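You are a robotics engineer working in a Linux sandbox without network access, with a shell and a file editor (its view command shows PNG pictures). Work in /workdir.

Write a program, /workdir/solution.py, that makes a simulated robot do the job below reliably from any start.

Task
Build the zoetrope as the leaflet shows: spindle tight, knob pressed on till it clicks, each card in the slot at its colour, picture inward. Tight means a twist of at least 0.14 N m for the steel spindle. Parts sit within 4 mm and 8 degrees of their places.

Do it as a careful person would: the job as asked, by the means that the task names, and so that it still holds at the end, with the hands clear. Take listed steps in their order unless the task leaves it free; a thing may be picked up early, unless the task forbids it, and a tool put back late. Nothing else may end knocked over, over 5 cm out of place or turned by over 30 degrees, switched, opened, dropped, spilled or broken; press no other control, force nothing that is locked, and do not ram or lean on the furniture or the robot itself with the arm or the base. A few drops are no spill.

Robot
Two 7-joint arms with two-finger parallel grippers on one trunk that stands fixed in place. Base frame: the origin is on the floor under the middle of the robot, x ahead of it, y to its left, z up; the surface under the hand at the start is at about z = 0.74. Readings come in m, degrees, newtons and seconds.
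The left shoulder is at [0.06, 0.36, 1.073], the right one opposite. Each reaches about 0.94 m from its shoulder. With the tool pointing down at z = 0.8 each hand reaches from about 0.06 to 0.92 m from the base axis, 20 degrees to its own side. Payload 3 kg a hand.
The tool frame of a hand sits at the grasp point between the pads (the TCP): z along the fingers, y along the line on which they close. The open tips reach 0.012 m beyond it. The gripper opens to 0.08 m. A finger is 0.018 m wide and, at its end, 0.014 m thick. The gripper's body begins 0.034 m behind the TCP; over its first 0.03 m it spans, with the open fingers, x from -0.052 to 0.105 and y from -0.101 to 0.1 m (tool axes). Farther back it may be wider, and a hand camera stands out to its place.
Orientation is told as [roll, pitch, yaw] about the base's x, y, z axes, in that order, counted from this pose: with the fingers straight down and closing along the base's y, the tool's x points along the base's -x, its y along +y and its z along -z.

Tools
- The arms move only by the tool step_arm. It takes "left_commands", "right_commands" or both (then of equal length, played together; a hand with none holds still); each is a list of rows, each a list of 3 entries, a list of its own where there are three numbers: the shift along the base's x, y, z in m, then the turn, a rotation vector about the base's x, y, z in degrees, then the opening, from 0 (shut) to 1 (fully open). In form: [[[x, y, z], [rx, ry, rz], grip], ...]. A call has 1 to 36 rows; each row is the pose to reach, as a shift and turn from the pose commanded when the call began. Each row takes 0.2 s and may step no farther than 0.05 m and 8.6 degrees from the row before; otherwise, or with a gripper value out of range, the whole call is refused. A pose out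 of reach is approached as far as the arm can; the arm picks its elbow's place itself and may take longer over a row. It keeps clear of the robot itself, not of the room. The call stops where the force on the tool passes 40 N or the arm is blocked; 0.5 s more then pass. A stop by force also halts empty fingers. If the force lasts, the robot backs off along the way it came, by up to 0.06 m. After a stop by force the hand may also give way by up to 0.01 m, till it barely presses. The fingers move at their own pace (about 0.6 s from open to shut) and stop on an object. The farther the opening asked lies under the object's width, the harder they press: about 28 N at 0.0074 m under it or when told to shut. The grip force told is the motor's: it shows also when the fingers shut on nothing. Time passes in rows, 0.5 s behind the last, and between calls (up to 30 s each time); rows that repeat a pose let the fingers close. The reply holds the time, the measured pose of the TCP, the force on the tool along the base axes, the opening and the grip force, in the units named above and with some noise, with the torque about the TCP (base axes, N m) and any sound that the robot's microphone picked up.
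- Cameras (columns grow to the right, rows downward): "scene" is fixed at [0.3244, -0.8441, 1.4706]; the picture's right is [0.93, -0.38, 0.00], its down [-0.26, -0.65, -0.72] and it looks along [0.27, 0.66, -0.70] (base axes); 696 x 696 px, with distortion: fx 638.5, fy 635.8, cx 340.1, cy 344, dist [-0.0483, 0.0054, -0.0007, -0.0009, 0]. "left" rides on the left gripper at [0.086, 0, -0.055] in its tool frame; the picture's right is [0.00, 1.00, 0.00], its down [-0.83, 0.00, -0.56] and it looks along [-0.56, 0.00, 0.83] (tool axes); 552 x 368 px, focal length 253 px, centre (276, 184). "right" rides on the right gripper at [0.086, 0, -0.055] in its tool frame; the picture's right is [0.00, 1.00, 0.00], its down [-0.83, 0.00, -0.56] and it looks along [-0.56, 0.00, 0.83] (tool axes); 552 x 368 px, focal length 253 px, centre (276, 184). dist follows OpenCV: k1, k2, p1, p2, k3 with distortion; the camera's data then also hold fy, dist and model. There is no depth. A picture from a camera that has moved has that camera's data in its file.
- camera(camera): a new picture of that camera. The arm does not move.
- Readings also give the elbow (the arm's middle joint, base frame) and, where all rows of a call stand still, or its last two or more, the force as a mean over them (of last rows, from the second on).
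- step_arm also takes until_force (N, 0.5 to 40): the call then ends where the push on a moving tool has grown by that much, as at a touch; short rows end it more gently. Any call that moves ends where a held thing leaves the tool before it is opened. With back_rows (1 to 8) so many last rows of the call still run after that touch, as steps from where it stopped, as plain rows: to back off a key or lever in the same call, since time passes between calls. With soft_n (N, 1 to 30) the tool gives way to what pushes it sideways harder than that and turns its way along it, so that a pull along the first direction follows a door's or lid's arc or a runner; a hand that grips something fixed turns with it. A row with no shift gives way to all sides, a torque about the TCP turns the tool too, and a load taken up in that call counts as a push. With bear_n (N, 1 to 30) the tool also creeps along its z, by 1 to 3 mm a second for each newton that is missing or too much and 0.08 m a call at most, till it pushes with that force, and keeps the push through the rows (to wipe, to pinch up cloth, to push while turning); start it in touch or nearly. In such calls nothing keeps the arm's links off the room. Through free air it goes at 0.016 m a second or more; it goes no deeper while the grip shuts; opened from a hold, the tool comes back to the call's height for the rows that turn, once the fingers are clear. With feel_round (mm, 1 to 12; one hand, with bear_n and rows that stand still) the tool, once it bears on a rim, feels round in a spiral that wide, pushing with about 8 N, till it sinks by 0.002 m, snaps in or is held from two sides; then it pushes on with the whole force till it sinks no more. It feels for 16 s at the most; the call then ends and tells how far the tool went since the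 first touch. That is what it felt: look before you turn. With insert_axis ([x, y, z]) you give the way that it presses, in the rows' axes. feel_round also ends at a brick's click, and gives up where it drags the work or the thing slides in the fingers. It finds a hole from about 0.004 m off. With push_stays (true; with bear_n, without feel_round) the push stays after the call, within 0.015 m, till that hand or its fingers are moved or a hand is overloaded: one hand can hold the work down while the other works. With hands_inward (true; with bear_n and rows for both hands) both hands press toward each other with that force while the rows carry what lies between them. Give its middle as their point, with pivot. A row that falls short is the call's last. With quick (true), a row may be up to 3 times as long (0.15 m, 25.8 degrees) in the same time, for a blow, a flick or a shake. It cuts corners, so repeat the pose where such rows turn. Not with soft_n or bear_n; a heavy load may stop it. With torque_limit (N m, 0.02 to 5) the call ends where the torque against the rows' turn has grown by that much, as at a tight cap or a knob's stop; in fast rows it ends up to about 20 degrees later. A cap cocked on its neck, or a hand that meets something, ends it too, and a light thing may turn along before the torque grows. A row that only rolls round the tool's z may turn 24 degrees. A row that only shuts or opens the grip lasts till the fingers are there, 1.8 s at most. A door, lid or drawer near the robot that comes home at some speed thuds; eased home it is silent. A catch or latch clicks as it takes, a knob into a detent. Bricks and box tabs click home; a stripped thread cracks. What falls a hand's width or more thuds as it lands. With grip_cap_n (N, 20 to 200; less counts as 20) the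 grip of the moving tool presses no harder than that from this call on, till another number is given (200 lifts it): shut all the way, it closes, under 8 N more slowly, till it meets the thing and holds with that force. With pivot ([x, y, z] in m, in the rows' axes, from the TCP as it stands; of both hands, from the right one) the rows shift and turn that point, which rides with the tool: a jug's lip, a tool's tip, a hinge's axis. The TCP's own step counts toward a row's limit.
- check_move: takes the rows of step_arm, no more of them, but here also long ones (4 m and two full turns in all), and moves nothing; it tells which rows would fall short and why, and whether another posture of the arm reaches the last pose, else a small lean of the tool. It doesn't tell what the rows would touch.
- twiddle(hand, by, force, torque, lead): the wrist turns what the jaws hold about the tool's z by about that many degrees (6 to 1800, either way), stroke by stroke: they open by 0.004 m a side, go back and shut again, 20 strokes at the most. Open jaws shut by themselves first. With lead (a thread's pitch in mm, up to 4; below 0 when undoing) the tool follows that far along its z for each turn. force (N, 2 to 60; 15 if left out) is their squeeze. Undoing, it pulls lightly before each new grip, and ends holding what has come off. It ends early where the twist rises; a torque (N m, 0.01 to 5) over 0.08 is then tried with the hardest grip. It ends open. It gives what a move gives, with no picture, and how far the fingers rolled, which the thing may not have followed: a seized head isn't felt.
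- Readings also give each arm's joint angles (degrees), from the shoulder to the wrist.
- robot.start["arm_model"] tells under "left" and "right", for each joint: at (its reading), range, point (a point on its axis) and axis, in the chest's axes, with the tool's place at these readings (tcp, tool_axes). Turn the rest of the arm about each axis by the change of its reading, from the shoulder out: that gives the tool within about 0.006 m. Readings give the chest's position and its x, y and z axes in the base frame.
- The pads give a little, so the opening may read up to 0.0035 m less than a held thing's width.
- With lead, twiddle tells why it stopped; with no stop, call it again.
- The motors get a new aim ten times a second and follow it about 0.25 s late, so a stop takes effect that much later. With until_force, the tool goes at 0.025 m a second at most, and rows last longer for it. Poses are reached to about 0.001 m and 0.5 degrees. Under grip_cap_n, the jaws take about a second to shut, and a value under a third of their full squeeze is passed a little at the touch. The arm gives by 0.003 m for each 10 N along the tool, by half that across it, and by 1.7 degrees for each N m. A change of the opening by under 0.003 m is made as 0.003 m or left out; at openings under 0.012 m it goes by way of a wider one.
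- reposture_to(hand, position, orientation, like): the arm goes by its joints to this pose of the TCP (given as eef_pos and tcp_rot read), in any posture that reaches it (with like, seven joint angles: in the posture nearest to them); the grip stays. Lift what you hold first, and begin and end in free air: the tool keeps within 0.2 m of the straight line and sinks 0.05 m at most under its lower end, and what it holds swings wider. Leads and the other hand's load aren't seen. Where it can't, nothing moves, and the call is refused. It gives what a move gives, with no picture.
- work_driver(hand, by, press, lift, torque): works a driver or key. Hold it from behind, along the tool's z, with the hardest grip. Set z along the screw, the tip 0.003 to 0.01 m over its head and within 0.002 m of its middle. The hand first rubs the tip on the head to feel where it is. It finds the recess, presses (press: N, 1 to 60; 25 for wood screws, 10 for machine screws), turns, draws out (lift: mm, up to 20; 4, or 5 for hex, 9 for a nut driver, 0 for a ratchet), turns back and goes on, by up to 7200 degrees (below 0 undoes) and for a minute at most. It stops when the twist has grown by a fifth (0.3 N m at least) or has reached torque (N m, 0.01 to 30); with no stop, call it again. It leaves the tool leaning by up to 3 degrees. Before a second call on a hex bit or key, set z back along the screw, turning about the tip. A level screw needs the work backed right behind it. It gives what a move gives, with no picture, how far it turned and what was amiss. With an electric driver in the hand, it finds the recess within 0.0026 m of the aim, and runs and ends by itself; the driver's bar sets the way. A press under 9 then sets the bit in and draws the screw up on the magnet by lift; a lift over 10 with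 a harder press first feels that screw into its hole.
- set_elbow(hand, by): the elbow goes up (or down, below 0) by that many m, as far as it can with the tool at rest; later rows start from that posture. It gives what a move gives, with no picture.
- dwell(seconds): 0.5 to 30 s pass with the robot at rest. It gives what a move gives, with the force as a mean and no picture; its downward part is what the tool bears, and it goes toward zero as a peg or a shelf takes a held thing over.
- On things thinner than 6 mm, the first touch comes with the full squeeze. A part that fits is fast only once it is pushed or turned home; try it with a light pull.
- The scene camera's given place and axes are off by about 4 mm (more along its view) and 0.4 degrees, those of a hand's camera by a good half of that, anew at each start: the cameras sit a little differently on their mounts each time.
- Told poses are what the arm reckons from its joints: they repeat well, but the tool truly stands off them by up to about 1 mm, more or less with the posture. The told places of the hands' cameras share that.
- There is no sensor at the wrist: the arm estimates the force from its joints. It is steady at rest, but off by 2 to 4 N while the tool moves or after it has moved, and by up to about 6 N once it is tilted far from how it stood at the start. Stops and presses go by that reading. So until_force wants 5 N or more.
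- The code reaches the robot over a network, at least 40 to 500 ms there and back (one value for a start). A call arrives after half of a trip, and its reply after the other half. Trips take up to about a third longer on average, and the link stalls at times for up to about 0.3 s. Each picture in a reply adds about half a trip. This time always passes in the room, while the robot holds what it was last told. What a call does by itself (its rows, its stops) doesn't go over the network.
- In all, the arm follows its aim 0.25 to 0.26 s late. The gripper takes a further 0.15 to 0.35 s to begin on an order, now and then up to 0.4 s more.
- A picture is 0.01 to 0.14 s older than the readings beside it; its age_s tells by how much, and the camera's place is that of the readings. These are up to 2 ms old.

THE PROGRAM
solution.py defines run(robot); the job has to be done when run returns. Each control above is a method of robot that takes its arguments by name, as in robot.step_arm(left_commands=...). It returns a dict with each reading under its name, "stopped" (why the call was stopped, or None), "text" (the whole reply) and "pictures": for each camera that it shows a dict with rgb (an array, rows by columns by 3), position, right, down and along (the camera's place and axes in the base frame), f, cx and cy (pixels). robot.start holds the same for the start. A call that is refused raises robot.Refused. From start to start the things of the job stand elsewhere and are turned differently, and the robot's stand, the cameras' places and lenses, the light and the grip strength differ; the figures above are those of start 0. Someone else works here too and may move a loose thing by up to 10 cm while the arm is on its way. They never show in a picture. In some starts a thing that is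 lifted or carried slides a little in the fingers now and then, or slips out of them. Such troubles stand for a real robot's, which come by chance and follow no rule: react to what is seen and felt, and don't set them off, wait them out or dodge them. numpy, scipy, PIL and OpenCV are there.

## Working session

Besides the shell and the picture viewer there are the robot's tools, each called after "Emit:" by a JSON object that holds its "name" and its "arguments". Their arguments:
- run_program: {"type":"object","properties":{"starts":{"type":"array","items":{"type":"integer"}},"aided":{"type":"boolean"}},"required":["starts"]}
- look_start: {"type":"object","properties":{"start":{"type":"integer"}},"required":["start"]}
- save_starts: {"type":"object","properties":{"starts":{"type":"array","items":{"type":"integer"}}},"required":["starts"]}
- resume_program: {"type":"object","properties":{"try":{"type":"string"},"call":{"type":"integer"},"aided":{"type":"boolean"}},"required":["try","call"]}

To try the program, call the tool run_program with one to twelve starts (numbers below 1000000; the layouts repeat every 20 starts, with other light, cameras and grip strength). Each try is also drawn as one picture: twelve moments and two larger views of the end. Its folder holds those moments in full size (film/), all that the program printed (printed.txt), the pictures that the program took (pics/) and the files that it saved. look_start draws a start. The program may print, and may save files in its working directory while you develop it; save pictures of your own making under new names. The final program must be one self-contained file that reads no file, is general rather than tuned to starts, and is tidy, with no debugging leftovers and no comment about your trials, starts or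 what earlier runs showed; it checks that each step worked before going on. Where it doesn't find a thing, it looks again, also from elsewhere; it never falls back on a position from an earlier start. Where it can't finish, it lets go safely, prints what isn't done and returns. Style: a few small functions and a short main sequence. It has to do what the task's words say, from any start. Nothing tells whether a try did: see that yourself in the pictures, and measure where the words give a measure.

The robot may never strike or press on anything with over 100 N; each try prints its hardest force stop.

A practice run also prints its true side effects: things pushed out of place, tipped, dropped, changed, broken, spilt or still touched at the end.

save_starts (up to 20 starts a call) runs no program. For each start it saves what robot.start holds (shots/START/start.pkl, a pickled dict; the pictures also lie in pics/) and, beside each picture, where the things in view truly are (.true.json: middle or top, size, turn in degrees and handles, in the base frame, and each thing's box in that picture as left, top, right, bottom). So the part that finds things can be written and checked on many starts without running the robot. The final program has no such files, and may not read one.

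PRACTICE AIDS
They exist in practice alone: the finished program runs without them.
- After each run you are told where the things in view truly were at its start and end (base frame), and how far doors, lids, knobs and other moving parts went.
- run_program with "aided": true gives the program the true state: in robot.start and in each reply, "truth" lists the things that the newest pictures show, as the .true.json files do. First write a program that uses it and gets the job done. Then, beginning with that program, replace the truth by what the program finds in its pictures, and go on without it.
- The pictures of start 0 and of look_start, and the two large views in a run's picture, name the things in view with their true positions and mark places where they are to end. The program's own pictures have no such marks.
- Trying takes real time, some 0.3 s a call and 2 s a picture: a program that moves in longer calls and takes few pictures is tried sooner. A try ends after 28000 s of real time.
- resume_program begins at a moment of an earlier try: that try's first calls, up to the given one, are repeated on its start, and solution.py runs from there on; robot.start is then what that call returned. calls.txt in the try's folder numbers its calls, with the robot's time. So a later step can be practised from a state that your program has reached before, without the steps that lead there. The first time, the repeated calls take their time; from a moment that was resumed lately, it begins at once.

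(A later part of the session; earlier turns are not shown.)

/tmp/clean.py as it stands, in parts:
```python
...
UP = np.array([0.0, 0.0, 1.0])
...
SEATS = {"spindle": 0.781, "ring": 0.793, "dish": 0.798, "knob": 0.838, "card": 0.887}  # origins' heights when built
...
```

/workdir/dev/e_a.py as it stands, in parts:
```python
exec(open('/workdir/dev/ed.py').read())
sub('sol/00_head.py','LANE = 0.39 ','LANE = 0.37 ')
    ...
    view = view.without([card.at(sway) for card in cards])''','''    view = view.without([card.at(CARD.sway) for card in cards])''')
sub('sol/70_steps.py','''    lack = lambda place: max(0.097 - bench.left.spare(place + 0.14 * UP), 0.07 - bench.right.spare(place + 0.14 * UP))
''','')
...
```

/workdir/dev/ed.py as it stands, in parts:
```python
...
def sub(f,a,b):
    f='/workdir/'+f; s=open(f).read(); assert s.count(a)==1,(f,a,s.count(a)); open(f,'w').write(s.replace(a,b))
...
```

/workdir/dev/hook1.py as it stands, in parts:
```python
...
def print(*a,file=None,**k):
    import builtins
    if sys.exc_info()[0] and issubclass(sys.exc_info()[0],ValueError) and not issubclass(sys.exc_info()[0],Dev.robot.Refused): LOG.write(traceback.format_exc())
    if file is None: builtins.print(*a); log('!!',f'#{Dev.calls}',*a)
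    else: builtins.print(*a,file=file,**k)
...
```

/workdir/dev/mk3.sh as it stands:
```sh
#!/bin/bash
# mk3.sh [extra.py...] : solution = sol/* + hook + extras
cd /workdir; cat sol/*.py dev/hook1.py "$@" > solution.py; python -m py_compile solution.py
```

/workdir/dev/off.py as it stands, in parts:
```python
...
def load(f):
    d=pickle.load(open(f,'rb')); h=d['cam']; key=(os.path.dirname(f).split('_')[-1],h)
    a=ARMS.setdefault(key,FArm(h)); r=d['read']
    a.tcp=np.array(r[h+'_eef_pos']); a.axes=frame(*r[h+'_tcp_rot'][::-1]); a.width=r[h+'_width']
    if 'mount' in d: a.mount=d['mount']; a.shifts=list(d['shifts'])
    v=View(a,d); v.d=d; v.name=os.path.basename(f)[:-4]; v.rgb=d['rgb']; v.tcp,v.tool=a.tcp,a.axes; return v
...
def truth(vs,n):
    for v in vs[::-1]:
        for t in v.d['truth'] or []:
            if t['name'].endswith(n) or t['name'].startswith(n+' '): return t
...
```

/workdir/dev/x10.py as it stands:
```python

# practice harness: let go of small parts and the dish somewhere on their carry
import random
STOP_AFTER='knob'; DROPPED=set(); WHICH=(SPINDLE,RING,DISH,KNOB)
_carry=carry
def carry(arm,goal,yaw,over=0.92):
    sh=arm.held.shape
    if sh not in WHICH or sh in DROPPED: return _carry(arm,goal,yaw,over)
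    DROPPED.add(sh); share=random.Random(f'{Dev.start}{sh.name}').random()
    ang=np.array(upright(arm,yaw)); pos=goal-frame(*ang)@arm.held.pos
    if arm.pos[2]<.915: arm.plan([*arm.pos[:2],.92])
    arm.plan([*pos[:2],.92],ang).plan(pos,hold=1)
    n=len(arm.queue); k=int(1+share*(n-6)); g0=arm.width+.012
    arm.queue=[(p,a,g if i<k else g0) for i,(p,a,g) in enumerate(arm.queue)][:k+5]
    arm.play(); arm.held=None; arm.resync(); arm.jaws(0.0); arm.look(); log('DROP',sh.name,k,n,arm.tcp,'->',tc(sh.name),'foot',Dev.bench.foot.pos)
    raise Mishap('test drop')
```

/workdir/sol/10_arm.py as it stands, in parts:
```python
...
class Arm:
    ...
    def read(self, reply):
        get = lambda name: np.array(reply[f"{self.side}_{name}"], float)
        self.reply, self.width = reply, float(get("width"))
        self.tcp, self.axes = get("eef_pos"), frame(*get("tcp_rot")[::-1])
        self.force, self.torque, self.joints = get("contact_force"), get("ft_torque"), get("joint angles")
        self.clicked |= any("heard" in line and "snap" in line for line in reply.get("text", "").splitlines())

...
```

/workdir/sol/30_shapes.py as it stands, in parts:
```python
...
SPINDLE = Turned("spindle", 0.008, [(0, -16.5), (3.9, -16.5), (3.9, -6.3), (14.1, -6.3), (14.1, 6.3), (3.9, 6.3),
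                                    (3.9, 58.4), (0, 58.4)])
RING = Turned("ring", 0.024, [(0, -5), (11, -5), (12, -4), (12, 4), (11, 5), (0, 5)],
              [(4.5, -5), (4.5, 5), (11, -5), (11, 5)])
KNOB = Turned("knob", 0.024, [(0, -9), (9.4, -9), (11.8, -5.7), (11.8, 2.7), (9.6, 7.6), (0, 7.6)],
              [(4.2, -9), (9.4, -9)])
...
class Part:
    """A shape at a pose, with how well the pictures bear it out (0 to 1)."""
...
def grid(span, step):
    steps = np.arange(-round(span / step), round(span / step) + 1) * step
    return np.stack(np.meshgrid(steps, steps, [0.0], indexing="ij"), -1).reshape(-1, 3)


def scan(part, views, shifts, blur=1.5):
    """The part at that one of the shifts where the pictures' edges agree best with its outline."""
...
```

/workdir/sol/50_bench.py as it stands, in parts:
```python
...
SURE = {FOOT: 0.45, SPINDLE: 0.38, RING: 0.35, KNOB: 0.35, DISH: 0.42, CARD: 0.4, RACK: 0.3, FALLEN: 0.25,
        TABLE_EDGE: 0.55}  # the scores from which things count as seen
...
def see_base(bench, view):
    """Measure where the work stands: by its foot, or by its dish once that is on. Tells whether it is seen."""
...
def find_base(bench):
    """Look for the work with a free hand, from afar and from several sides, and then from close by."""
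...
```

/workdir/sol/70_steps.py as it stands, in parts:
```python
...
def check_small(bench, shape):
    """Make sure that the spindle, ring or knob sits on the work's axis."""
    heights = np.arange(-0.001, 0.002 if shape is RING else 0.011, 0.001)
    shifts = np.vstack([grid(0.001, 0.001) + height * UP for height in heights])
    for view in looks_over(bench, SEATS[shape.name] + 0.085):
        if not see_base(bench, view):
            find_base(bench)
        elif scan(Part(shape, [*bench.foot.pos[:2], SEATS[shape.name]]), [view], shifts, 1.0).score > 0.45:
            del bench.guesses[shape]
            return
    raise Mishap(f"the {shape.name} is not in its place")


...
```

```bash
cd /workdir && bash dev/mk3.sh dev/x10.py && cat > dev/t_chk.py <<'EOF'
exec(open('dev/off.py').read())
for run in sorted(glob.glob('runs/044_start*')+glob.glob('runs/041_start*')+glob.glob('runs/043_start*')):
    fs=sorted(glob.glob(run+'/p*_looks_over.pkl'))[:7]; out=[]
    for f in fs:
        v=load(f); z=v.tcp[2]
        sh=min((SPINDLE,RING,KNOB),key=lambda s:abs(SEATS[s.name]+.085-z))
        if abs(SEATS[sh.name]+.085-z)>.003: continue
        t=truth([v],'foot') or truth([v],'dish') or truth([v],'knob')
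        if not t: continue
        xy=t['centre'][:2]
        heights = np.arange(-0.001, 0.002 if sh is RING else 0.011, 0.001)
        shifts = np.vstack([grid(0.001, 0.001) + height * UP for height in heights])
        out.append(f"{sh.name[0]}{scan(Part(sh,[*xy,SEATS[sh.name]]),[v],shifts,1.0).score:.2f}")
    print(run[5:],*out)
EOF
python dev/t_chk.py
```

```text
041_start0 s0.58 r0.51 k0.68
041_start11 s0.62 r0.51 k0.68
041_start12 s0.59 r0.51 k0.18 k0.09 k0.05 k0.12
041_start13 s0.59 r0.52 k0.69
041_start14 s0.58 r0.52 k0.17 k0.09 k0.16 k0.68
041_start2
041_start3
041_start5 s0.62 r0.51 k0.66
041_start6 s0.58 r0.51 k0.66
041_start8 s0.60 r0.52 k0.67
043_start2 s0.58 r0.51 k0.67
043_start21 s0.52 r0.29 r0.25 r0.31 r0.54 k0.71
043_start23 s0.61 r0.51 k0.67
043_start24 s0.58 r0.50 k0.66
043_start28 s0.58 r0.51 k0.12
043_start32 s0.61 r0.53 k0.16 k0.11 k0.05 k0.68
043_start37 s0.59 r0.52 k0.68
043_start5 s0.61 r0.52 k0.66
044_start101 s0.58 r0.52 k0.67
044_start103 s0.56 r0.51 k0.69
044_start104 s0.56 r0.51 k0.69
044_start106 s0.56 r0.51 k0.67
044_start107 s0.57 r0.29 r0.33 r0.28 r0.50 k0.65
044_start109 s0.66 r0.50 k0.68
044_start110 s0.59 r0.51 k0.66
044_start113 s0.59 r0.53 k0.68
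044_start116 s0.57 r0.52 k0.24 k0.07 k0.22 k0.71
044_start117 s0.55 r0.43 k0.67
044_start118 s0.58 r0.51 k0.67
044_start119 s0.58 r0.51 k0.69
```

```bash
cd /workdir && grep -n -A12 "== ring" runs/044_start107/log.txt | cut -c1-200 | head -30; python - <<'EOF'
exec(open('dev/ed.py').read())
sub('sol/70_steps.py',"""        if not see_base(bench, view):
            find_base(bench)
        elif scan(Part(shape, [*bench.foot.pos[:2], SEATS[shape.name]]), [view], shifts, 1.0).score > 0.45:
            del bench.guesses[shape]
            return
""","""        if not see_base(bench, view):
            find_base(bench)
            continue
        if scan(Part(shape, [*bench.foot.pos[:2], SEATS[shape.name]]), [view], shifts, 1.0).score > SURE[shape] + 0.06:
            del bench.guesses[shape]
            return
""")
EOF
awk 'length>120' sol/*.py; bash dev/mk3.sh dev/x10.py
```

```text
60:== ring #292 t694.3 real904
61-      swing 294 r [ 0.54 -0.06  1.03] [ 37   0   3 134 -82  43 -61] go
62-   #299 p45 inspect ring [ 0.5207 -0.3568  0.763 ] s0.70 err[0.7 0.2 0. ] tilt0
63-!! #301 ring: the ring is no longer where it was
64-!! #308 ring: the ring is not in its place
65-   #313 p51 inspect ring [ 0.5554 -0.4376  0.763 ] s0.70 err[ 1.4 -0.6  0. ] tilt0
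66-   #317 p53 inspect ring [ 0.555  -0.4372  0.763 ] s0.71 err[ 1.  -0.2  0. ] tilt0
67-   #322 p54 shut_on ring [ 0.5551 -0.4374  0.763 ] s0.74 err[1.1 0.6 0. ] tilt0 w0.0232 ang[0. 0. 0.] held[-0.3  0.   8.1]
68-   #323 p55 regard err[1.1 0.3 0. ] tilt0 -> ring [ 0.5551 -0.4377  0.763 ] s0.00 err[1.1 0.3 0. ] tilt0 0.62 d [0. 0. 0.] pitch -0.1
69-   #326 p56 regard err[ 0.7  0.2 -0.1] tilt0 -> ring [ 0.5827 -0.0708  0.8699] s0.00 err[ 0.7  0.2 -0.1] tilt0 0.62 d [0. 0. 0.] pitch -0.1
70-   #326 p56 watch_base foot [ 0.5828 -0.0713  0.74  ] s0.56 err[-0.2 -0.3  0. ] tilt0
71-   #329 p56 lower ring [ 0.5837 -0.0714  0.8006] s0.00 err[ 0.7  0.6 -0.4] tilt0 above-0.3 F[ 0.1 -0.1  0.2]
72-== dish #333 t778.2 real1000
```

Emit:
{"name": "run_program", "arguments": {"starts": [200,202,205,206,208,210,211,213,215,217], "aided": true}}

```text
start 200: the program ran to its end; ended at 1082 s after 501 calls; force stops 0; side effects: none; picture: runs/052_start200/film.png
truly, at the start (base frame, m): zoetrope foot middle [0.605, -0.019, 0.757], turned -18.0 degrees; brass bearing ring middle [0.508, -0.55, 0.745], turned 93.0 degrees; red zoetrope card middle [0.552, 0.372, 0.788], turned -90.0 degrees; orange zoetrope card middle [0.617, 0.228, 0.788], turned -90.0 degrees; yellow zoetrope card middle [0.749, 0.3, 0.788], turned -90.0 degrees; green zoetrope card middle [0.618, 0.372, 0.788], turned -90.0 degrees; teal zoetrope card middle [0.683, 0.228, 0.788], turned -90.0 degrees; blue zoetrope card middle [0.551, 0.3, 0.788], turned -90.0 degrees; purple zoetrope card middle [0.684, 0.372, 0.788], turned -90.0 degrees; pink zoetrope card middle [0.749, 0.228, 0.788], turned -90.0 degrees; brown zoetrope card middle [0.617, 0.3, 0.788], turned -90.0 degrees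; grey zoetrope card middle [0.75, 0.372, 0.788], turned -90.0 degrees; white zoetrope card middle [0.551, 0.228, 0.788], turned -90.0 degrees; black zoetrope card middle [0.683, 0.3, 0.788], turned -90.0 degrees; slotted zoetrope dish middle [0.7, -0.391, 0.773], turned -143.0 degrees; steel spindle middle [0.523, -0.341, 0.786], turned -81.0 degrees
truly, at the end (base frame, m): zoetrope foot middle [0.583, 0.032, 0.757], turned -20.0 degrees; red zoetrope card middle [0.552, 0.372, 0.788], turned -90.0 degrees; orange zoetrope card middle [0.617, 0.228, 0.788], turned -90.0 degrees; yellow zoetrope card middle [0.749, 0.3, 0.788], turned -90.0 degrees; green zoetrope card middle [0.618, 0.372, 0.788], turned -90.0 degrees; teal zoetrope card middle [0.683, 0.228, 0.788], turned -90.0 degrees; blue zoetrope card middle [0.551, 0.3, 0.788], turned -90.0 degrees; purple zoetrope card middle [0.684, 0.372, 0.788], turned -90.0 degrees; pink zoetrope card middle [0.749, 0.228, 0.788], turned -90.0 degrees; brown zoetrope card middle [0.617, 0.3, 0.788], turned -90.0 degrees; grey zoetrope card middle [0.75, 0.372, 0.788], turned -90.0 degrees; white zoetrope card middle [0.551, 0.228, 0.788], turned -90.0 degrees; black zoetrope card middle [0.683, 0.3, 0.788], turned -90.0 degrees; slotted zoetrope dish middle [0.583, 0.032, 0.813], turned 18.0 degrees; steel spindle middle [0.583, 0.032, 0.802], turned 61.0 degrees; spindle knob middle [0.583, 0.032, 0.839], turned -21.0 degrees
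spindle: the right arm stopped in row 6 (right hand): the held thing left the tool; the commanded pose is now the measured one
spindle: the spindle is not in its place
spindle: the right arm stopped in row 6 (right hand): the held thing left the tool; the commanded pose is now the measured one
spindle: the spindle is not in its place
spindle: test drop
spindle: the spindle is not in its place
ring: test drop
ring: the ring is not in its place
dish: the dish is no longer where it was
dish: the dish is not in its place
dish: test drop
dish: the dish is not in its place
knob: test drop
knob: the knob is not in its place

start 202: the program ran to its end; ended at 884 s after 394 calls; force stops 0; side effects: none; picture: runs/052_start202/film.png
truly, at the start (base frame, m): zoetrope foot middle [0.578, 0.03, 0.757], turned 92.0 degrees; brass bearing ring middle [0.501, -0.237, 0.763], turned 30.0 degrees; red zoetrope card middle [0.537, 0.466, 0.788], turned -99.0 degrees; orange zoetrope card middle [0.58, 0.314, 0.788], turned -99.0 degrees; yellow zoetrope card middle [0.722, 0.364, 0.788], turned -99.0 degrees; green zoetrope card middle [0.603, 0.456, 0.788], turned -99.0 degrees; teal zoetrope card middle [0.646, 0.303, 0.788], turned -99.0 degrees; blue zoetrope card middle [0.526, 0.395, 0.788], turned -99.0 degrees; purple zoetrope card middle [0.668, 0.446, 0.788], turned -99.0 degrees; pink zoetrope card middle [0.711, 0.293, 0.788], turned -99.0 degrees; brown zoetrope card middle [0.592, 0.385, 0.788], turned -99.0 degrees; grey zoetrope card middle [0.733, 0.436, 0.788], turned -99.0 degrees; white zoetrope card middle [0.515, 0.324, 0.788], turned -99.0 degrees; black zoetrope card middle [0.657, 0.375, 0.788], turned -99.0 degrees; slotted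 zoetrope dish middle [0.687, -0.39, 0.773], turned -18.0 degrees; steel spindle middle [0.546, -0.167, 0.758], turned 98.0 degrees
truly, at the end (base frame, m): zoetrope foot middle [0.577, 0.031, 0.757], turned 91.0 degrees; slotted zoetrope dish middle [0.578, 0.031, 0.813], turned 15.0 degrees; spindle knob middle [0.577, 0.031, 0.839], turned 138.0 degrees; zoetrope parts board middle [0.606, -0.318, 0.749], turned -100.0 degrees; zoetrope leaflet middle [0.922, -0.053, 0.873], turned -89.0 degrees; zoetrope card board middle [0.631, 0.379, 0.749], turned -99.0 degrees
spindle: the right arm stopped in row 5 (right hand): the held thing left the tool; the commanded pose is now the measured one
spindle: the spindle is not in its place
spindle: test drop
ring: test drop
ring: the ring is not in its place
dish: test drop
dish: the dish is not in its place
knob: test drop
knob: the knob is not in its place

start 205: the program ran to its end; ended at 730 s after 368 calls; force stops 0; side effects: none; picture: runs/052_start205/film.png
truly, at the start (base frame, m): zoetrope foot middle [0.668, -0.032, 0.757], turned -171.0 degrees; brass bearing ring middle [0.702, -0.328, 0.763], turned 107.0 degrees; red zoetrope card middle [0.523, 0.33, 0.788], turned -94.0 degrees; orange zoetrope card middle [0.58, 0.182, 0.788], turned -94.0 degrees; yellow zoetrope card middle [0.716, 0.246, 0.788], turned -94.0 degrees; green zoetrope card middle [0.589, 0.326, 0.788], turned -94.0 degrees; teal zoetrope card middle [0.646, 0.178, 0.788], turned -94.0 degrees; blue zoetrope card middle [0.519, 0.258, 0.788], turned -94.0 degrees; purple zoetrope card middle [0.655, 0.322, 0.788], turned -94.0 degrees; pink zoetrope card middle [0.712, 0.174, 0.788], turned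 -94.0 degrees; brown zoetrope card middle [0.585, 0.254, 0.788], turned -94.0 degrees; grey zoetrope card middle [0.721, 0.318, 0.788], turned -94.0 degrees; white zoetrope card middle [0.514, 0.186, 0.788], turned -94.0 degrees; black zoetrope card middle [0.651, 0.25, 0.788], turned -94.0 degrees; slotted zoetrope dish middle [0.626, -0.459, 0.773], turned -110.0 degrees; steel spindle middle [0.55, -0.288, 0.786], turned -119.0 degrees
truly, at the end (base frame, m): zoetrope foot middle [0.633, -0.009, 0.757], turned -170.0 degrees; red zoetrope card middle [0.523, 0.33, 0.788], turned -94.0 degrees; orange zoetrope card middle [0.58, 0.182, 0.788], turned -94.0 degrees; yellow zoetrope card middle [0.716, 0.246, 0.788], turned -94.0 degrees; green zoetrope card middle [0.589, 0.326, 0.788], turned -94.0 degrees; teal zoetrope card middle [0.646, 0.178, 0.788], turned -94.0 degrees; blue zoetrope card middle [0.519, 0.258, 0.788], turned -94.0 degrees; purple zoetrope card middle [0.655, 0.322, 0.788], turned -94.0 degrees; pink zoetrope card middle [0.712, 0.174, 0.788], turned -94.0 degrees; brown zoetrope card middle [0.585, 0.254, 0.788], turned -94.0 degrees; grey zoetrope card middle [0.721, 0.318, 0.788], turned -94.0 degrees; white zoetrope card middle [0.514, 0.186, 0.788], turned -94.0 degrees; black zoetrope card middle [0.651, 0.25, 0.788], turned -94.0 degrees; slotted zoetrope dish middle [0.633, -0.009, 0.813], turned 15.0 degrees; spindle knob middle [0.633, -0.009, 0.839], turned -174.0 degrees; zoetrope leaflet middle [0.926, -0.056, 0.873], turned -92.0 degrees
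spindle: test drop
spindle: the spindle is not in its place
ring: test drop
ring: the ring is not in its place
dish: test drop
dish: the dish is not in its place
knob: test drop
knob: the knob is not in its place

start 206: the program ran to its end; ended at 748 s after 399 calls; force stops 0; side effects: none; picture: runs/052_start206/film.png
truly, at the start (base frame, m): zoetrope foot middle [0.686, -0.081, 0.757], turned -35.0 degrees; brass bearing ring middle [0.697, -0.372, 0.763], turned 33.0 degrees; red zoetrope card middle [0.519, 0.318, 0.788], turned -81.0 degrees; orange zoetrope card middle [0.605, 0.185, 0.788], turned -81.0 degrees; yellow zoetrope card middle [0.725, 0.276, 0.788], turned -81.0 degrees; green zoetrope card middle [0.584, 0.328, 0.788], turned -81.0 degrees; teal zoetrope card middle [0.671, 0.195, 0.788], turned -81.0 degrees; blue zoetrope card middle [0.529, 0.246, 0.788], turned -81.0 degrees; purple zoetrope card middle [0.649, 0.337, 0.788], turned -81.0 degrees; pink zoetrope card middle [0.736, 0.205, 0.788], turned -81.0 degrees; brown zoetrope card middle [0.595, 0.256, 0.788], turned -81.0 degrees; grey zoetrope card middle [0.714, 0.347, 0.788], turned -81.0 degrees; white zoetrope card middle [0.54, 0.175, 0.788], turned -81.0 degrees; black zoetrope card middle [0.66, 0.266, 0.788], turned -81.0 degrees; slotted zoetrope dish middle [0.649, -0.499, 0.773], turned 67.0 degrees; steel spindle middle [0.488, -0.338, 0.786], turned -106.0 degrees
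truly, at the end (base frame, m): zoetrope foot middle [0.604, -0.053, 0.757], turned -36.0 degrees; green zoetrope card middle [0.584, 0.328, 0.788], turned -81.0 degrees; pink zoetrope card middle [0.736, 0.205, 0.788], turned -81.0 degrees; slotted zoetrope dish middle [0.604, -0.053, 0.813], turned 15.0 degrees; steel spindle middle [0.604, -0.053, 0.802], turned -75.0 degrees; spindle knob middle [0.447, -0.177, 0.752], turned 89.0 degrees; zoetrope parts board middle [0.577, -0.436, 0.749], turned -106.0 degrees; zoetrope card board middle [0.634, 0.262, 0.749], turned -81.0 degrees
spindle: test drop
spindle: the spindle is not in its place
ring: test drop
ring: the ring is not in its place
dish: test drop
dish: the dish is not in its place
knob: the right arm does not reach
knob: the right arm does not reach
knob: the right arm does not reach
knob: the right arm does not reach
knob: the right arm does not reach
knob: the right arm does not reach

start 208: the program ran to its end; ended at 758 s after 426 calls; force stops 0; side effects: none; picture: runs/052_start208/film.png
truly, at the start (base frame, m): zoetrope foot middle [0.635, 0.064, 0.757], turned -48.0 degrees; brass bearing ring middle [0.503, -0.194, 0.763], turned -103.0 degrees; red zoetrope card middle [0.552, 0.434, 0.788], turned -100.0 degrees; orange zoetrope card middle [0.591, 0.28, 0.788], turned -100.0 degrees; yellow zoetrope card middle [0.734, 0.328, 0.788], turned -100.0 degrees; green zoetrope card middle [0.617, 0.422, 0.788], turned -100.0 degrees; teal zoetrope card middle [0.656, 0.268, 0.788], turned -100.0 degrees; blue zoetrope card middle [0.539, 0.363, 0.788], turned -100.0 degrees; purple zoetrope card middle [0.682, 0.41, 0.788], turned -100.0 degrees; pink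 zoetrope card middle [0.721, 0.257, 0.788], turned -100.0 degrees; brown zoetrope card middle [0.604, 0.351, 0.788], turned -100.0 degrees; grey zoetrope card middle [0.747, 0.399, 0.788], turned -100.0 degrees; white zoetrope card middle [0.526, 0.292, 0.788], turned -100.0 degrees; black zoetrope card middle [0.669, 0.339, 0.788], turned -100.0 degrees; slotted zoetrope dish middle [0.731, -0.375, 0.773], turned 32.0 degrees; steel spindle middle [0.522, -0.244, 0.786], turned -99.0 degrees
truly, at the end (base frame, m): zoetrope foot middle [0.607, 0.112, 0.757], turned -50.0 degrees; red zoetrope card middle [0.552, 0.434, 0.788], turned -100.0 degrees; orange zoetrope card middle [0.591, 0.28, 0.788], turned -100.0 degrees; yellow zoetrope card middle [0.734, 0.328, 0.788], turned -100.0 degrees; green zoetrope card middle [0.617, 0.422, 0.788], turned -100.0 degrees; teal zoetrope card middle [0.656, 0.268, 0.788], turned -100.0 degrees; blue zoetrope card middle [0.539, 0.363, 0.788], turned -100.0 degrees; purple zoetrope card middle [0.682, 0.41, 0.788], turned -100.0 degrees; pink zoetrope card middle [0.721, 0.257, 0.788], turned -100.0 degrees; grey zoetrope card middle [0.747, 0.399, 0.788], turned -100.0 degrees; black zoetrope card middle [0.669, 0.339, 0.788], turned -100.0 degrees; slotted zoetrope dish middle [0.606, 0.112, 0.813], turned 19.0 degrees; spindle knob middle [0.607, 0.112, 0.839], turned -116.0 degrees; zoetrope card board middle [0.643, 0.344, 0.749], turned -100.0 degrees; zoetrope parts board middle [0.622, -0.33, 0.749], turned -99.0 degrees; zoetrope leaflet middle [0.934, 0.02, 0.873], turned -90.0 degrees
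spindle: test drop
spindle: the spindle is not in its place
ring: test drop
ring: the ring is not in its place
dish: test drop
dish: the dish is not in its place
knob: test drop
knob: the knob is not in its place

start 210: the program ran to its end; ended at 717 s after 363 calls; force stops 0; side effects: none; picture: runs/052_start210/film.png
truly, at the start (base frame, m): zoetrope foot middle [0.726, 0.037, 0.757], turned 54.0 degrees; brass bearing ring middle [0.487, -0.411, 0.752], turned -90.0 degrees; red zoetrope card middle [0.602, 0.404, 0.788], turned -91.0 degrees; orange zoetrope card middle [0.665, 0.259, 0.788], turned -91.0 degrees; yellow zoetrope card middle [0.798, 0.328, 0.788], turned -91.0 degrees; green zoetrope card middle [0.668, 0.403, 0.788], turned -91.0 degrees; teal zoetrope card middle [0.731, 0.257, 0.788], turned -91.0 degrees; blue zoetrope card middle [0.6, 0.332, 0.788], turned -91.0 degrees; purple zoetrope card middle [0.734, 0.401, 0.788], turned -91.0 degrees; pink zoetrope card middle [0.797, 0.256, 0.788], turned -91.0 degrees; brown zoetrope card middle [0.666, 0.331, 0.788], turned -91.0 degrees; grey zoetrope card middle [0.8, 0.399, 0.788], turned -91.0 degrees; white zoetrope card middle [0.599, 0.26, 0.788], turned -91.0 degrees; black zoetrope card middle [0.732, 0.329, 0.788], turned -91.0 degrees; slotted zoetrope dish middle [0.662, -0.259, 0.773], turned 89.0 degrees; steel spindle middle [0.532, -0.292, 0.786], turned -89.0 degrees
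truly, at the end (base frame, m): zoetrope foot middle [0.655, 0.028, 0.757], turned 54.0 degrees; brass bearing ring middle [0.49, -0.413, 0.752], turned -94.0 degrees; red zoetrope card middle [0.602, 0.404, 0.788], turned -91.0 degrees; orange zoetrope card middle [0.665, 0.259, 0.788], turned -91.0 degrees; yellow zoetrope card middle [0.798, 0.328, 0.788], turned -91.0 degrees; green zoetrope card middle [0.668, 0.403, 0.788], turned -91.0 degrees; teal zoetrope card middle [0.731, 0.257, 0.788], turned -91.0 degrees; blue zoetrope card middle [0.6, 0.332, 0.788], turned -91.0 degrees; purple zoetrope card middle [0.734, 0.401, 0.788], turned -91.0 degrees; pink zoetrope card middle [0.797, 0.256, 0.788], turned -91.0 degrees; brown zoetrope card middle [0.666, 0.331, 0.788], turned -91.0 degrees; grey zoetrope card middle [0.8, 0.399, 0.788], turned -91.0 degrees; white zoetrope card middle [0.599, 0.26, 0.788], turned -91.0 degrees; black zoetrope card middle [0.732, 0.329, 0.788], turned -91.0 degrees; slotted zoetrope dish middle [0.662, -0.259, 0.773], turned 89.0 degrees; steel spindle middle [0.655, 0.028, 0.802], turned -110.0 degrees
spindle: test drop
spindle: the spindle is not in its place
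ring: the right arm stopped in row 5 (right hand): the held thing left the tool; the commanded pose is now the measured one
ring: the ring is not in its place
ring: the fingers met something before the ring
ring: the ring is not in its place
ring: the fingers met something before the ring
ring: the ring is not in its place
ring: the fingers met something before the ring
ring: the ring is not in its place
ring: the fingers met something before the ring
ring: the ring is not in its place
ring: the fingers met something before the ring
ring: the ring is not in its place
Not done: ring, dish, knob, click, red, orange, yellow, green, teal, blue, purple, pink, brown, grey, white, black

start 211: the program ran to its end; ended at 913 s after 514 calls; force stops 1, the hardest at 40 N; side effects: none; picture: runs/052_start211/film.png
truly, at the start (base frame, m): zoetrope foot middle [0.681, -0.129, 0.757], turned 122.0 degrees; brass bearing ring middle [0.547, -0.281, 0.763], turned 138.0 degrees; red zoetrope card middle [0.573, 0.318, 0.788], turned -98.0 degrees; orange zoetrope card middle [0.618, 0.167, 0.788], turned -98.0 degrees; yellow zoetrope card middle [0.759, 0.219, 0.788], turned -98.0 degrees; green zoetrope card middle [0.638, 0.309, 0.788], turned -98.0 degrees; teal zoetrope card middle [0.683, 0.157, 0.788], turned -98.0 degrees; blue zoetrope card middle [0.563, 0.247, 0.788], turned -98.0 degrees; purple zoetrope card middle [0.704, 0.3, 0.788], turned -98.0 degrees; pink zoetrope card middle [0.749, 0.148, 0.788], turned -98.0 degrees; brown zoetrope card middle [0.628, 0.238, 0.788], turned -98.0 degrees; grey zoetrope card middle [0.769, 0.291, 0.788], turned -98.0 degrees; white zoetrope card middle [0.553, 0.176, 0.788], turned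 -98.0 degrees; black zoetrope card middle [0.694, 0.229, 0.788], turned -98.0 degrees; slotted zoetrope dish middle [0.741, -0.453, 0.773], turned -53.0 degrees; steel spindle middle [0.542, -0.326, 0.786], turned -93.0 degrees
truly, at the end (base frame, m): zoetrope foot middle [0.6, -0.05, 0.757], turned 120.0 degrees; red zoetrope card middle [0.573, 0.318, 0.788], turned -98.0 degrees; orange zoetrope card middle [0.618, 0.167, 0.788], turned -98.0 degrees; green zoetrope card middle [0.638, 0.309, 0.788], turned -98.0 degrees; teal zoetrope card middle [0.683, 0.157, 0.788], turned -98.0 degrees; blue zoetrope card middle [0.563, 0.247, 0.788], turned -98.0 degrees; purple zoetrope card middle [0.704, 0.3, 0.788], turned -98.0 degrees; pink zoetrope card middle [0.749, 0.148, 0.788], turned -98.0 degrees; brown zoetrope card middle [0.628, 0.238, 0.788], turned -98.0 degrees; white zoetrope card middle [0.553, 0.176, 0.788], turned -98.0 degrees; black zoetrope card middle [0.694, 0.229, 0.788], turned -98.0 degrees; slotted zoetrope dish middle [0.599, -0.05, 0.813], turned 15.0 degrees; spindle knob middle [0.6, -0.05, 0.839], turned -110.0 degrees; zoetrope card board middle [0.668, 0.232, 0.749], turned -98.0 degrees; zoetrope parts board middle [0.65, -0.402, 0.749], turned -93.0 degrees; zoetrope leaflet middle [0.959, -0.064, 0.873], turned -93.0 degrees
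spindle: test drop
spindle: the spindle is not in its place
screwing: the right arm stopped in row 3 (right hand): the force on the tool passed its limit at 40 N (the readings are from after the stop); the commanded pose is now the measured one
ring: test drop
ring: the ring is not in its place
ring: the right arm does not reach
ring: the ring is not in its place
dish: test drop
dish: the dish is not in its place
knob: test drop
knob: the knob is not in its place

start 213: the program ran to its end; ended at 755 s after 419 calls; force stops 0; side effects: none; picture: runs/052_start213/film.png
truly, at the start (base frame, m): zoetrope foot middle [0.596, 0.009, 0.757], turned 24.0 degrees; brass bearing ring middle [0.752, -0.396, 0.763], turned -40.0 degrees; red zoetrope card middle [0.511, 0.368, 0.788], turned -94.0 degrees; orange zoetrope card middle [0.568, 0.22, 0.788], turned -94.0 degrees; yellow zoetrope card middle [0.704, 0.284, 0.788], turned -94.0 degrees; green zoetrope card middle [0.577, 0.364, 0.788], turned -94.0 degrees; teal zoetrope card middle [0.634, 0.216, 0.788], turned -94.0 degrees; blue zoetrope card middle [0.507, 0.296, 0.788], turned -94.0 degrees; purple zoetrope card middle [0.643, 0.36, 0.788], turned -94.0 degrees; pink zoetrope card middle [0.7, 0.212, 0.788], turned -94.0 degrees; brown zoetrope card middle [0.573, 0.292, 0.788], turned -94.0 degrees; grey zoetrope card middle [0.709, 0.356, 0.788], turned -94.0 degrees; white zoetrope card middle [0.502, 0.225, 0.788], turned -94.0 degrees; black zoetrope card middle [0.639, 0.288, 0.788], turned -94.0 degrees; slotted zoetrope dish middle [0.661, -0.281, 0.773], turned 165.0 degrees; steel spindle middle [0.532, -0.287, 0.786], turned -106.0 degrees
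truly, at the end (base frame, m): zoetrope foot middle [0.597, 0.009, 0.757], turned 24.0 degrees; orange zoetrope card middle [0.568, 0.22, 0.788], turned -94.0 degrees; yellow zoetrope card middle [0.704, 0.284, 0.788], turned -94.0 degrees; green zoetrope card middle [0.577, 0.364, 0.788], turned -94.0 degrees; teal zoetrope card middle [0.634, 0.216, 0.788], turned -94.0 degrees; blue zoetrope card middle [0.507, 0.296, 0.788], turned -94.0 degrees; purple zoetrope card middle [0.643, 0.36, 0.788], turned -94.0 degrees; pink zoetrope card middle [0.7, 0.212, 0.788], turned -94.0 degrees; brown zoetrope card middle [0.573, 0.292, 0.788], turned -94.0 degrees; grey zoetrope card middle [0.709, 0.356, 0.788], turned -94.0 degrees; white zoetrope card middle [0.502, 0.225, 0.788], turned -94.0 degrees; black zoetrope card middle [0.639, 0.288, 0.788], turned -94.0 degrees; slotted zoetrope dish middle [0.597, 0.009, 0.813], turned 15.0 degrees; steel spindle middle [0.597, 0.009, 0.802], turned 144.0 degrees; spindle knob middle [0.597, 0.009, 0.839], turned 154.0 degrees; zoetrope leaflet middle [0.91, 0.037, 0.873], turned -92.0 degrees
spindle: test drop
spindle: the spindle is not in its place
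ring: test drop
ring: the ring is not in its place
ring: the right arm stopped in row 6 (right hand): the held thing left the tool; the commanded pose is now the measured one
ring: the ring is not in its place
dish: test drop
dish: the dish is not in its place
knob: test drop
knob: the knob is not in its place

start 215: the program ran to its end; ended at 693 s after 358 calls; force stops 0; side effects: none; picture: runs/052_start215/film.png
truly, at the start (base frame, m): zoetrope foot middle [0.698, -0.007, 0.757], turned -137.0 degrees; brass bearing ring middle [0.45, -0.473, 0.745], turned -159.0 degrees; red zoetrope card middle [0.537, 0.422, 0.788], turned -84.0 degrees; orange zoetrope card middle [0.617, 0.285, 0.788], turned -84.0 degrees; yellow zoetrope card middle [0.741, 0.369, 0.788], turned -84.0 degrees; green zoetrope card middle [0.603, 0.428, 0.788], turned -84.0 degrees; teal zoetrope card middle [0.683, 0.291, 0.788], turned -84.0 degrees; blue zoetrope card middle [0.544, 0.35, 0.788], turned -84.0 degrees; purple zoetrope card middle [0.669, 0.435, 0.788], turned -84.0 degrees; pink zoetrope card middle [0.748, 0.298, 0.788], turned -84.0 degrees; brown zoetrope card middle [0.61, 0.357, 0.788], turned -84.0 degrees; grey zoetrope card middle [0.734, 0.441, 0.788], turned -84.0 degrees; white zoetrope card middle [0.551, 0.279, 0.788], turned -84.0 degrees; black zoetrope card middle [0.676, 0.363, 0.788], turned -84.0 degrees; slotted zoetrope dish middle [0.665, -0.289, 0.773], turned 75.0 degrees; steel spindle middle [0.488, -0.254, 0.786], turned -89.0 degrees
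truly, at the end (base frame, m): zoetrope foot middle [0.644, 0.009, 0.757], turned -139.0 degrees; red zoetrope card middle [0.537, 0.422, 0.788], turned -84.0 degrees; orange zoetrope card middle [0.617, 0.285, 0.788], turned -84.0 degrees; yellow zoetrope card middle [0.741, 0.369, 0.788], turned -84.0 degrees; green zoetrope card middle [0.603, 0.428, 0.788], turned -84.0 degrees; teal zoetrope card middle [0.683, 0.291, 0.788], turned -84.0 degrees; blue zoetrope card middle [0.544, 0.35, 0.788], turned -84.0 degrees; purple zoetrope card middle [0.669, 0.435, 0.788], turned -84.0 degrees; pink zoetrope card middle [0.748, 0.298, 0.788], turned -84.0 degrees; brown zoetrope card middle [0.61, 0.357, 0.788], turned -84.0 degrees; grey zoetrope card middle [0.734, 0.441, 0.788], turned -84.0 degrees; white zoetrope card middle [0.551, 0.279, 0.788], turned -84.0 degrees; black zoetrope card middle [0.676, 0.363, 0.788], turned -84.0 degrees; slotted zoetrope dish middle [0.644, 0.01, 0.813], turned 15.0 degrees; steel spindle middle [0.644, 0.009, 0.802], turned 52.0 degrees; spindle knob middle [0.644, 0.009, 0.839], turned -133.0 degrees
spindle: test drop
spindle: the spindle is not in its place
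ring: test drop
ring: the ring is not in its place
dish: test drop
dish: the dish is not in its place
knob: test drop
knob: the knob is not in its place

start 217: the program ran to its end; ended at 1210 s after 638 calls; force stops 0; side effects: none; picture: runs/052_start217/film.png
truly, at the start (base frame, m): zoetrope foot middle [0.672, 0.056, 0.757], turned -1.0 degrees; brass bearing ring middle [0.588, -0.419, 0.763], turned -44.0 degrees; red zoetrope card middle [0.552, 0.454, 0.788], turned -109.0 degrees; orange zoetrope card middle [0.569, 0.297, 0.788], turned -109.0 degrees; yellow zoetrope card middle [0.717, 0.323, 0.788], turned -109.0 degrees; green zoetrope card middle [0.615, 0.433, 0.788], turned -109.0 degrees; teal zoetrope card middle [0.631, 0.276, 0.788], turned -109.0 degrees; blue zoetrope card middle [0.529, 0.386, 0.788], turned -109.0 degrees; purple zoetrope card middle [0.677, 0.412, 0.788], turned -109.0 degrees; pink zoetrope card middle [0.694, 0.254, 0.788], turned -109.0 degrees; brown zoetrope card middle [0.592, 0.365, 0.788], turned -109.0 degrees; grey zoetrope card middle [0.74, 0.391, 0.788], turned -109.0 degrees; white zoetrope card middle [0.506, 0.318, 0.788], turned -109.0 degrees; black zoetrope card middle [0.654, 0.344, 0.788], turned -109.0 degrees; slotted zoetrope dish middle [0.722, -0.308, 0.773], turned -3.0 degrees; steel spindle middle [0.571, -0.166, 0.76], turned 101.0 degrees
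truly, at the end (base frame, m): zoetrope foot middle [0.64, 0.039, 0.757], turned -6.0 degrees; red zoetrope card middle [0.552, 0.454, 0.788], turned -109.0 degrees; orange zoetrope card middle [0.569, 0.297, 0.788], turned -109.0 degrees; yellow zoetrope card middle [0.717, 0.323, 0.788], turned -109.0 degrees; green zoetrope card middle [0.615, 0.433, 0.788], turned -109.0 degrees; teal zoetrope card middle [0.631, 0.276, 0.788], turned -109.0 degrees; blue zoetrope card middle [0.529, 0.386, 0.788], turned -109.0 degrees; purple zoetrope card middle [0.677, 0.412, 0.788], turned -109.0 degrees; pink zoetrope card middle [0.694, 0.254, 0.788], turned -109.0 degrees; brown zoetrope card middle [0.592, 0.365, 0.788], turned -109.0 degrees; grey zoetrope card middle [0.74, 0.391, 0.788], turned -109.0 degrees; white zoetrope card middle [0.506, 0.318, 0.788], turned -109.0 degrees; black zoetrope card middle [0.654, 0.344, 0.788], turned -109.0 degrees; slotted zoetrope dish middle [0.64, 0.039, 0.813], turned 16.0 degrees; steel spindle middle [0.64, 0.039, 0.802], turned 71.0 degrees; spindle knob middle [0.64, 0.039, 0.839], turned 117.0 degrees
spindle: the spindle is not to be found
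spindle: the spindle is not in its place
spindle: test drop
spindle: the spindle is not in its place
ring: test drop
ring: the ring is not in its place
dish: test drop
dish: the dish is not in its place
knob: test drop
knob: the knob is not in its place
```

```bash
cd /workdir; grep -n -A30 "== knob" runs/052_start206/log.txt | cut -c1-330 | head -50; echo ------; grep -n -A32 "== ring" runs/052_start210/log.txt | cut -c1-220
```

```text
105:== knob #341 t626.8 real1621
106-   #345 p99 inspect knob [ 0.4751 -0.5958  0.7527] s0.69
107-   #350 p100 shut_on knob [ 0.4749 -0.5958  0.7531] s0.74 w0.023 ang[64. -8.  0.] held[0.5 0.  3.7]
108-   #351 p101 regard 0 -> knob [ 0.4749 -0.5958  0.7531] s0.00 0.69 d [0. 0. 0.] pitch -101.2
109-      swing 354 r [ 0.48 -0.17  0.99] [-34 -30  57 160 -50   1 -92] lay_flat
110-      REACH 356 right row 13 (row 13: joint 6 at its end (1 is at the shoulder); short by 0.004 m and 0.0 degrees) [0.4749, -0.1765, 0.7653] [0.1, 44.1, 169.8] [-86.8, -58.6, 130.6, 153.9, 4.2, -33.1, -107.0]
111-!! #356 knob: the right arm does not reach
112-      swing 359 r [ 0.47 -0.18  1.03] [ -18  -30   43  160  -40    8 -104] recover
113-      swing 361 r [ 0.48 -0.17  0.99] [-35 -31  59 161 -47   0 -94] lay_flat
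114-      REACH 363 right row 14 (row 14: joint 6 at its end (1 is at the shoulder); short by 0.004 m and 1.0 degrees) [0.4747, -0.1754, 0.7636] [0.1, 43.8, 169.6] [-83.6, -62.3, 126.3, 153.7, -5.1, -32.9, -96.6]
115-!! #363 knob: the right arm does not reach
116-      swing 366 r [ 0.47 -0.18  1.03] [ -17  -30   42  160  -41    9 -103] recover
117-      swing 368 r [ 0.48 -0.17  0.99] [-34 -30  57 160 -49   1 -93] lay_flat
118-      REACH 370 right row 11 (row 11: joint 6 at its end (1 is at the shoulder); short by 0.004 m and 0.0 degrees) [0.4749, -0.1759, 0.768] [0.4, 44.0, 169.8] [-86.7, -57.7, 130.5, 154.1, 4.8, -32.4, -108.1]
119-!! #370 knob: the right arm does not reach
120-      swing 373 r [ 0.48 -0.18  1.03] [ -17  -30   42  160  -42    9 -102] recover
121-      swing 375 r [ 0.48 -0.17  0.99] [-34 -30  58 160 -50   1 -92] lay_flat
122-      REACH 377 right row 10 (row 10: joint 6 at its end (1 is at the shoulder); short by 0.004 m and 0.0 degrees) [0.4737, -0.1756, 0.771] [0.2, 43.9, 169.8] [-82.9, -60.9, 125.4, 154.6, -5.2, -32.5, -97.6]
123-!! #377 knob: the right arm does not reach
124-      swing 380 r [ 0.47 -0.18  1.03] [ -17  -30   42  160  -40    9 -104] recover
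125-      swing 382 r [ 0.48 -0.17  0.99] [-35 -31  59 160 -47   0 -94] lay_flat
126-      REACH 384 right row 9 (row 9: joint 6 at its end (1 is at the shoulder); short by 0.004 m and 0.0 degrees) [0.474, -0.1755, 0.7722] [0.3, 43.8, 170.3] [-86.6, -56.9, 129.9, 154.7, 3.7, -32.8, -108.4]
127-!! #384 knob: the right arm does not reach
128-      swing 387 r [ 0.47 -0.18  1.03] [ -17  -30   42  160  -39    8 -105] recover
129-      swing 389 r [ 0.48 -0.17  0.99] [-34 -30  58 160 -47   0 -94] lay_flat
130-      REACH 391 right row 11 (row 11: joint 6 at its end (1 is at the shoulder); short by 0.004 m and 0.0 degrees) [0.4747, -0.1763, 0.7686] [0.4, 44.1, 170.0] [-83.2, -61.4, 125.9, 154.3, -4.4, -32.6, -98.0]
131-!! #391 knob: the right arm does not reach
132-      swing 394 r [ 0.47 -0.18  1.03] [ -17  -30   42  160  -42    8 -103] recover
133-end 748.1 399 1900.613435268402
------
68:== ring #234 t473.9 real1301
69-      swing 239 r [ 0.46 -0.39  1.03] [ -2 -27   1 155  -9  45  46] go
70-   #241 p61 inspect ring [ 0.4873 -0.4112  0.7525] s0.72 err[ 0.3 -0.2  0.5] tilt90
71-   #246 p62 shut_on ring [ 0.4873 -0.4111  0.7523] s0.74 err[ 0.3 -0.1  0.3] tilt90 w0.0226 ang[-1. -8.  0.] held[-5.2 -0.   5. ]
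72-   #247 p63 regard err[0.3 0.  0.3] tilt90 -> ring [ 0.4873 -0.411   0.7523] s0.00 err[0.3 0.  0.3] tilt90 0.56 d [0. 0. 0.] pitch -96.7
73-      STOP 248 stopped in row 5 (right hand): the held thing left the tool; the commanded pose is now the measured one
74-!! #248 ring: the right arm stopped in row 5 (right hand): the held thing left the tool; the commanded pose is now the measured one
75-      swing 252 r [ 0.38 -0.38  0.99] [ -3 -36   0 165   0  50  -3] park
76-!! #258 ring: the ring is not in its place
77-      swing 261 l [0.38 0.38 0.99] [ -4 -35   0 165   0  50  -4] park
78-   #265 p68 inspect ring [ 0.491  -0.4136  0.7525] s0.68 err[ 1.  -0.6  0.5] tilt90
79-!! #269 ring: the fingers met something before the ring
80-      swing 272 r [ 0.38 -0.38  0.99] [ -3 -36   0 165   0  50  -3] park
81-!! #278 ring: the ring is not in its place
82-      swing 281 l [0.38 0.38 0.99] [ -4 -36   0 165   0  50  -4] park
83-   #285 p74 inspect ring [ 0.4907 -0.4136  0.7529] s0.69 err[ 0.7 -0.6  0.9] tilt90
84-!! #289 ring: the fingers met something before the ring
85-      swing 292 r [ 0.38 -0.38  0.99] [ -3 -36   0 165   0  50  -4] park
86-!! #298 ring: the ring is not in its place
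87-      swing 301 l [0.38 0.38 0.99] [ -4 -35   0 165   0  50  -4] park
88-   #305 p80 inspect ring [ 0.491  -0.4134  0.7523] s0.70 err[ 1.  -0.4  0.3] tilt90
89-!! #309 ring: the fingers met something before the ring
90-      swing 312 r [ 0.38 -0.38  0.99] [ -3 -35   0 165   0  50  -4] park
91-!! #318 ring: the ring is not in its place
92-      swing 321 l [0.38 0.38 0.99] [ -4 -35   0 165   0  50  -4] park
93-   #325 p86 inspect ring [ 0.4909 -0.4136  0.7527] s0.68 err[ 0.9 -0.6  0.7] tilt90
94-!! #329 ring: the fingers met something before the ring
95-      swing 332 r [ 0.38 -0.38  0.99] [ -4 -36   0 165   0  50  -4] park
96-!! #338 ring: the ring is not in its place
97-      swing 341 l [0.38 0.38 0.99] [ -4 -35   0 165   0  50  -4] park
98-   #345 p92 inspect ring [ 0.4907 -0.4134  0.7528] s0.69 err[ 0.7 -0.4  0.8] tilt90
99-!! #349 ring: the fingers met something before the ring
100-      swing 352 r [ 0.38 -0.38  0.99] [ -4 -36   0 165   0  50  -3] park
```

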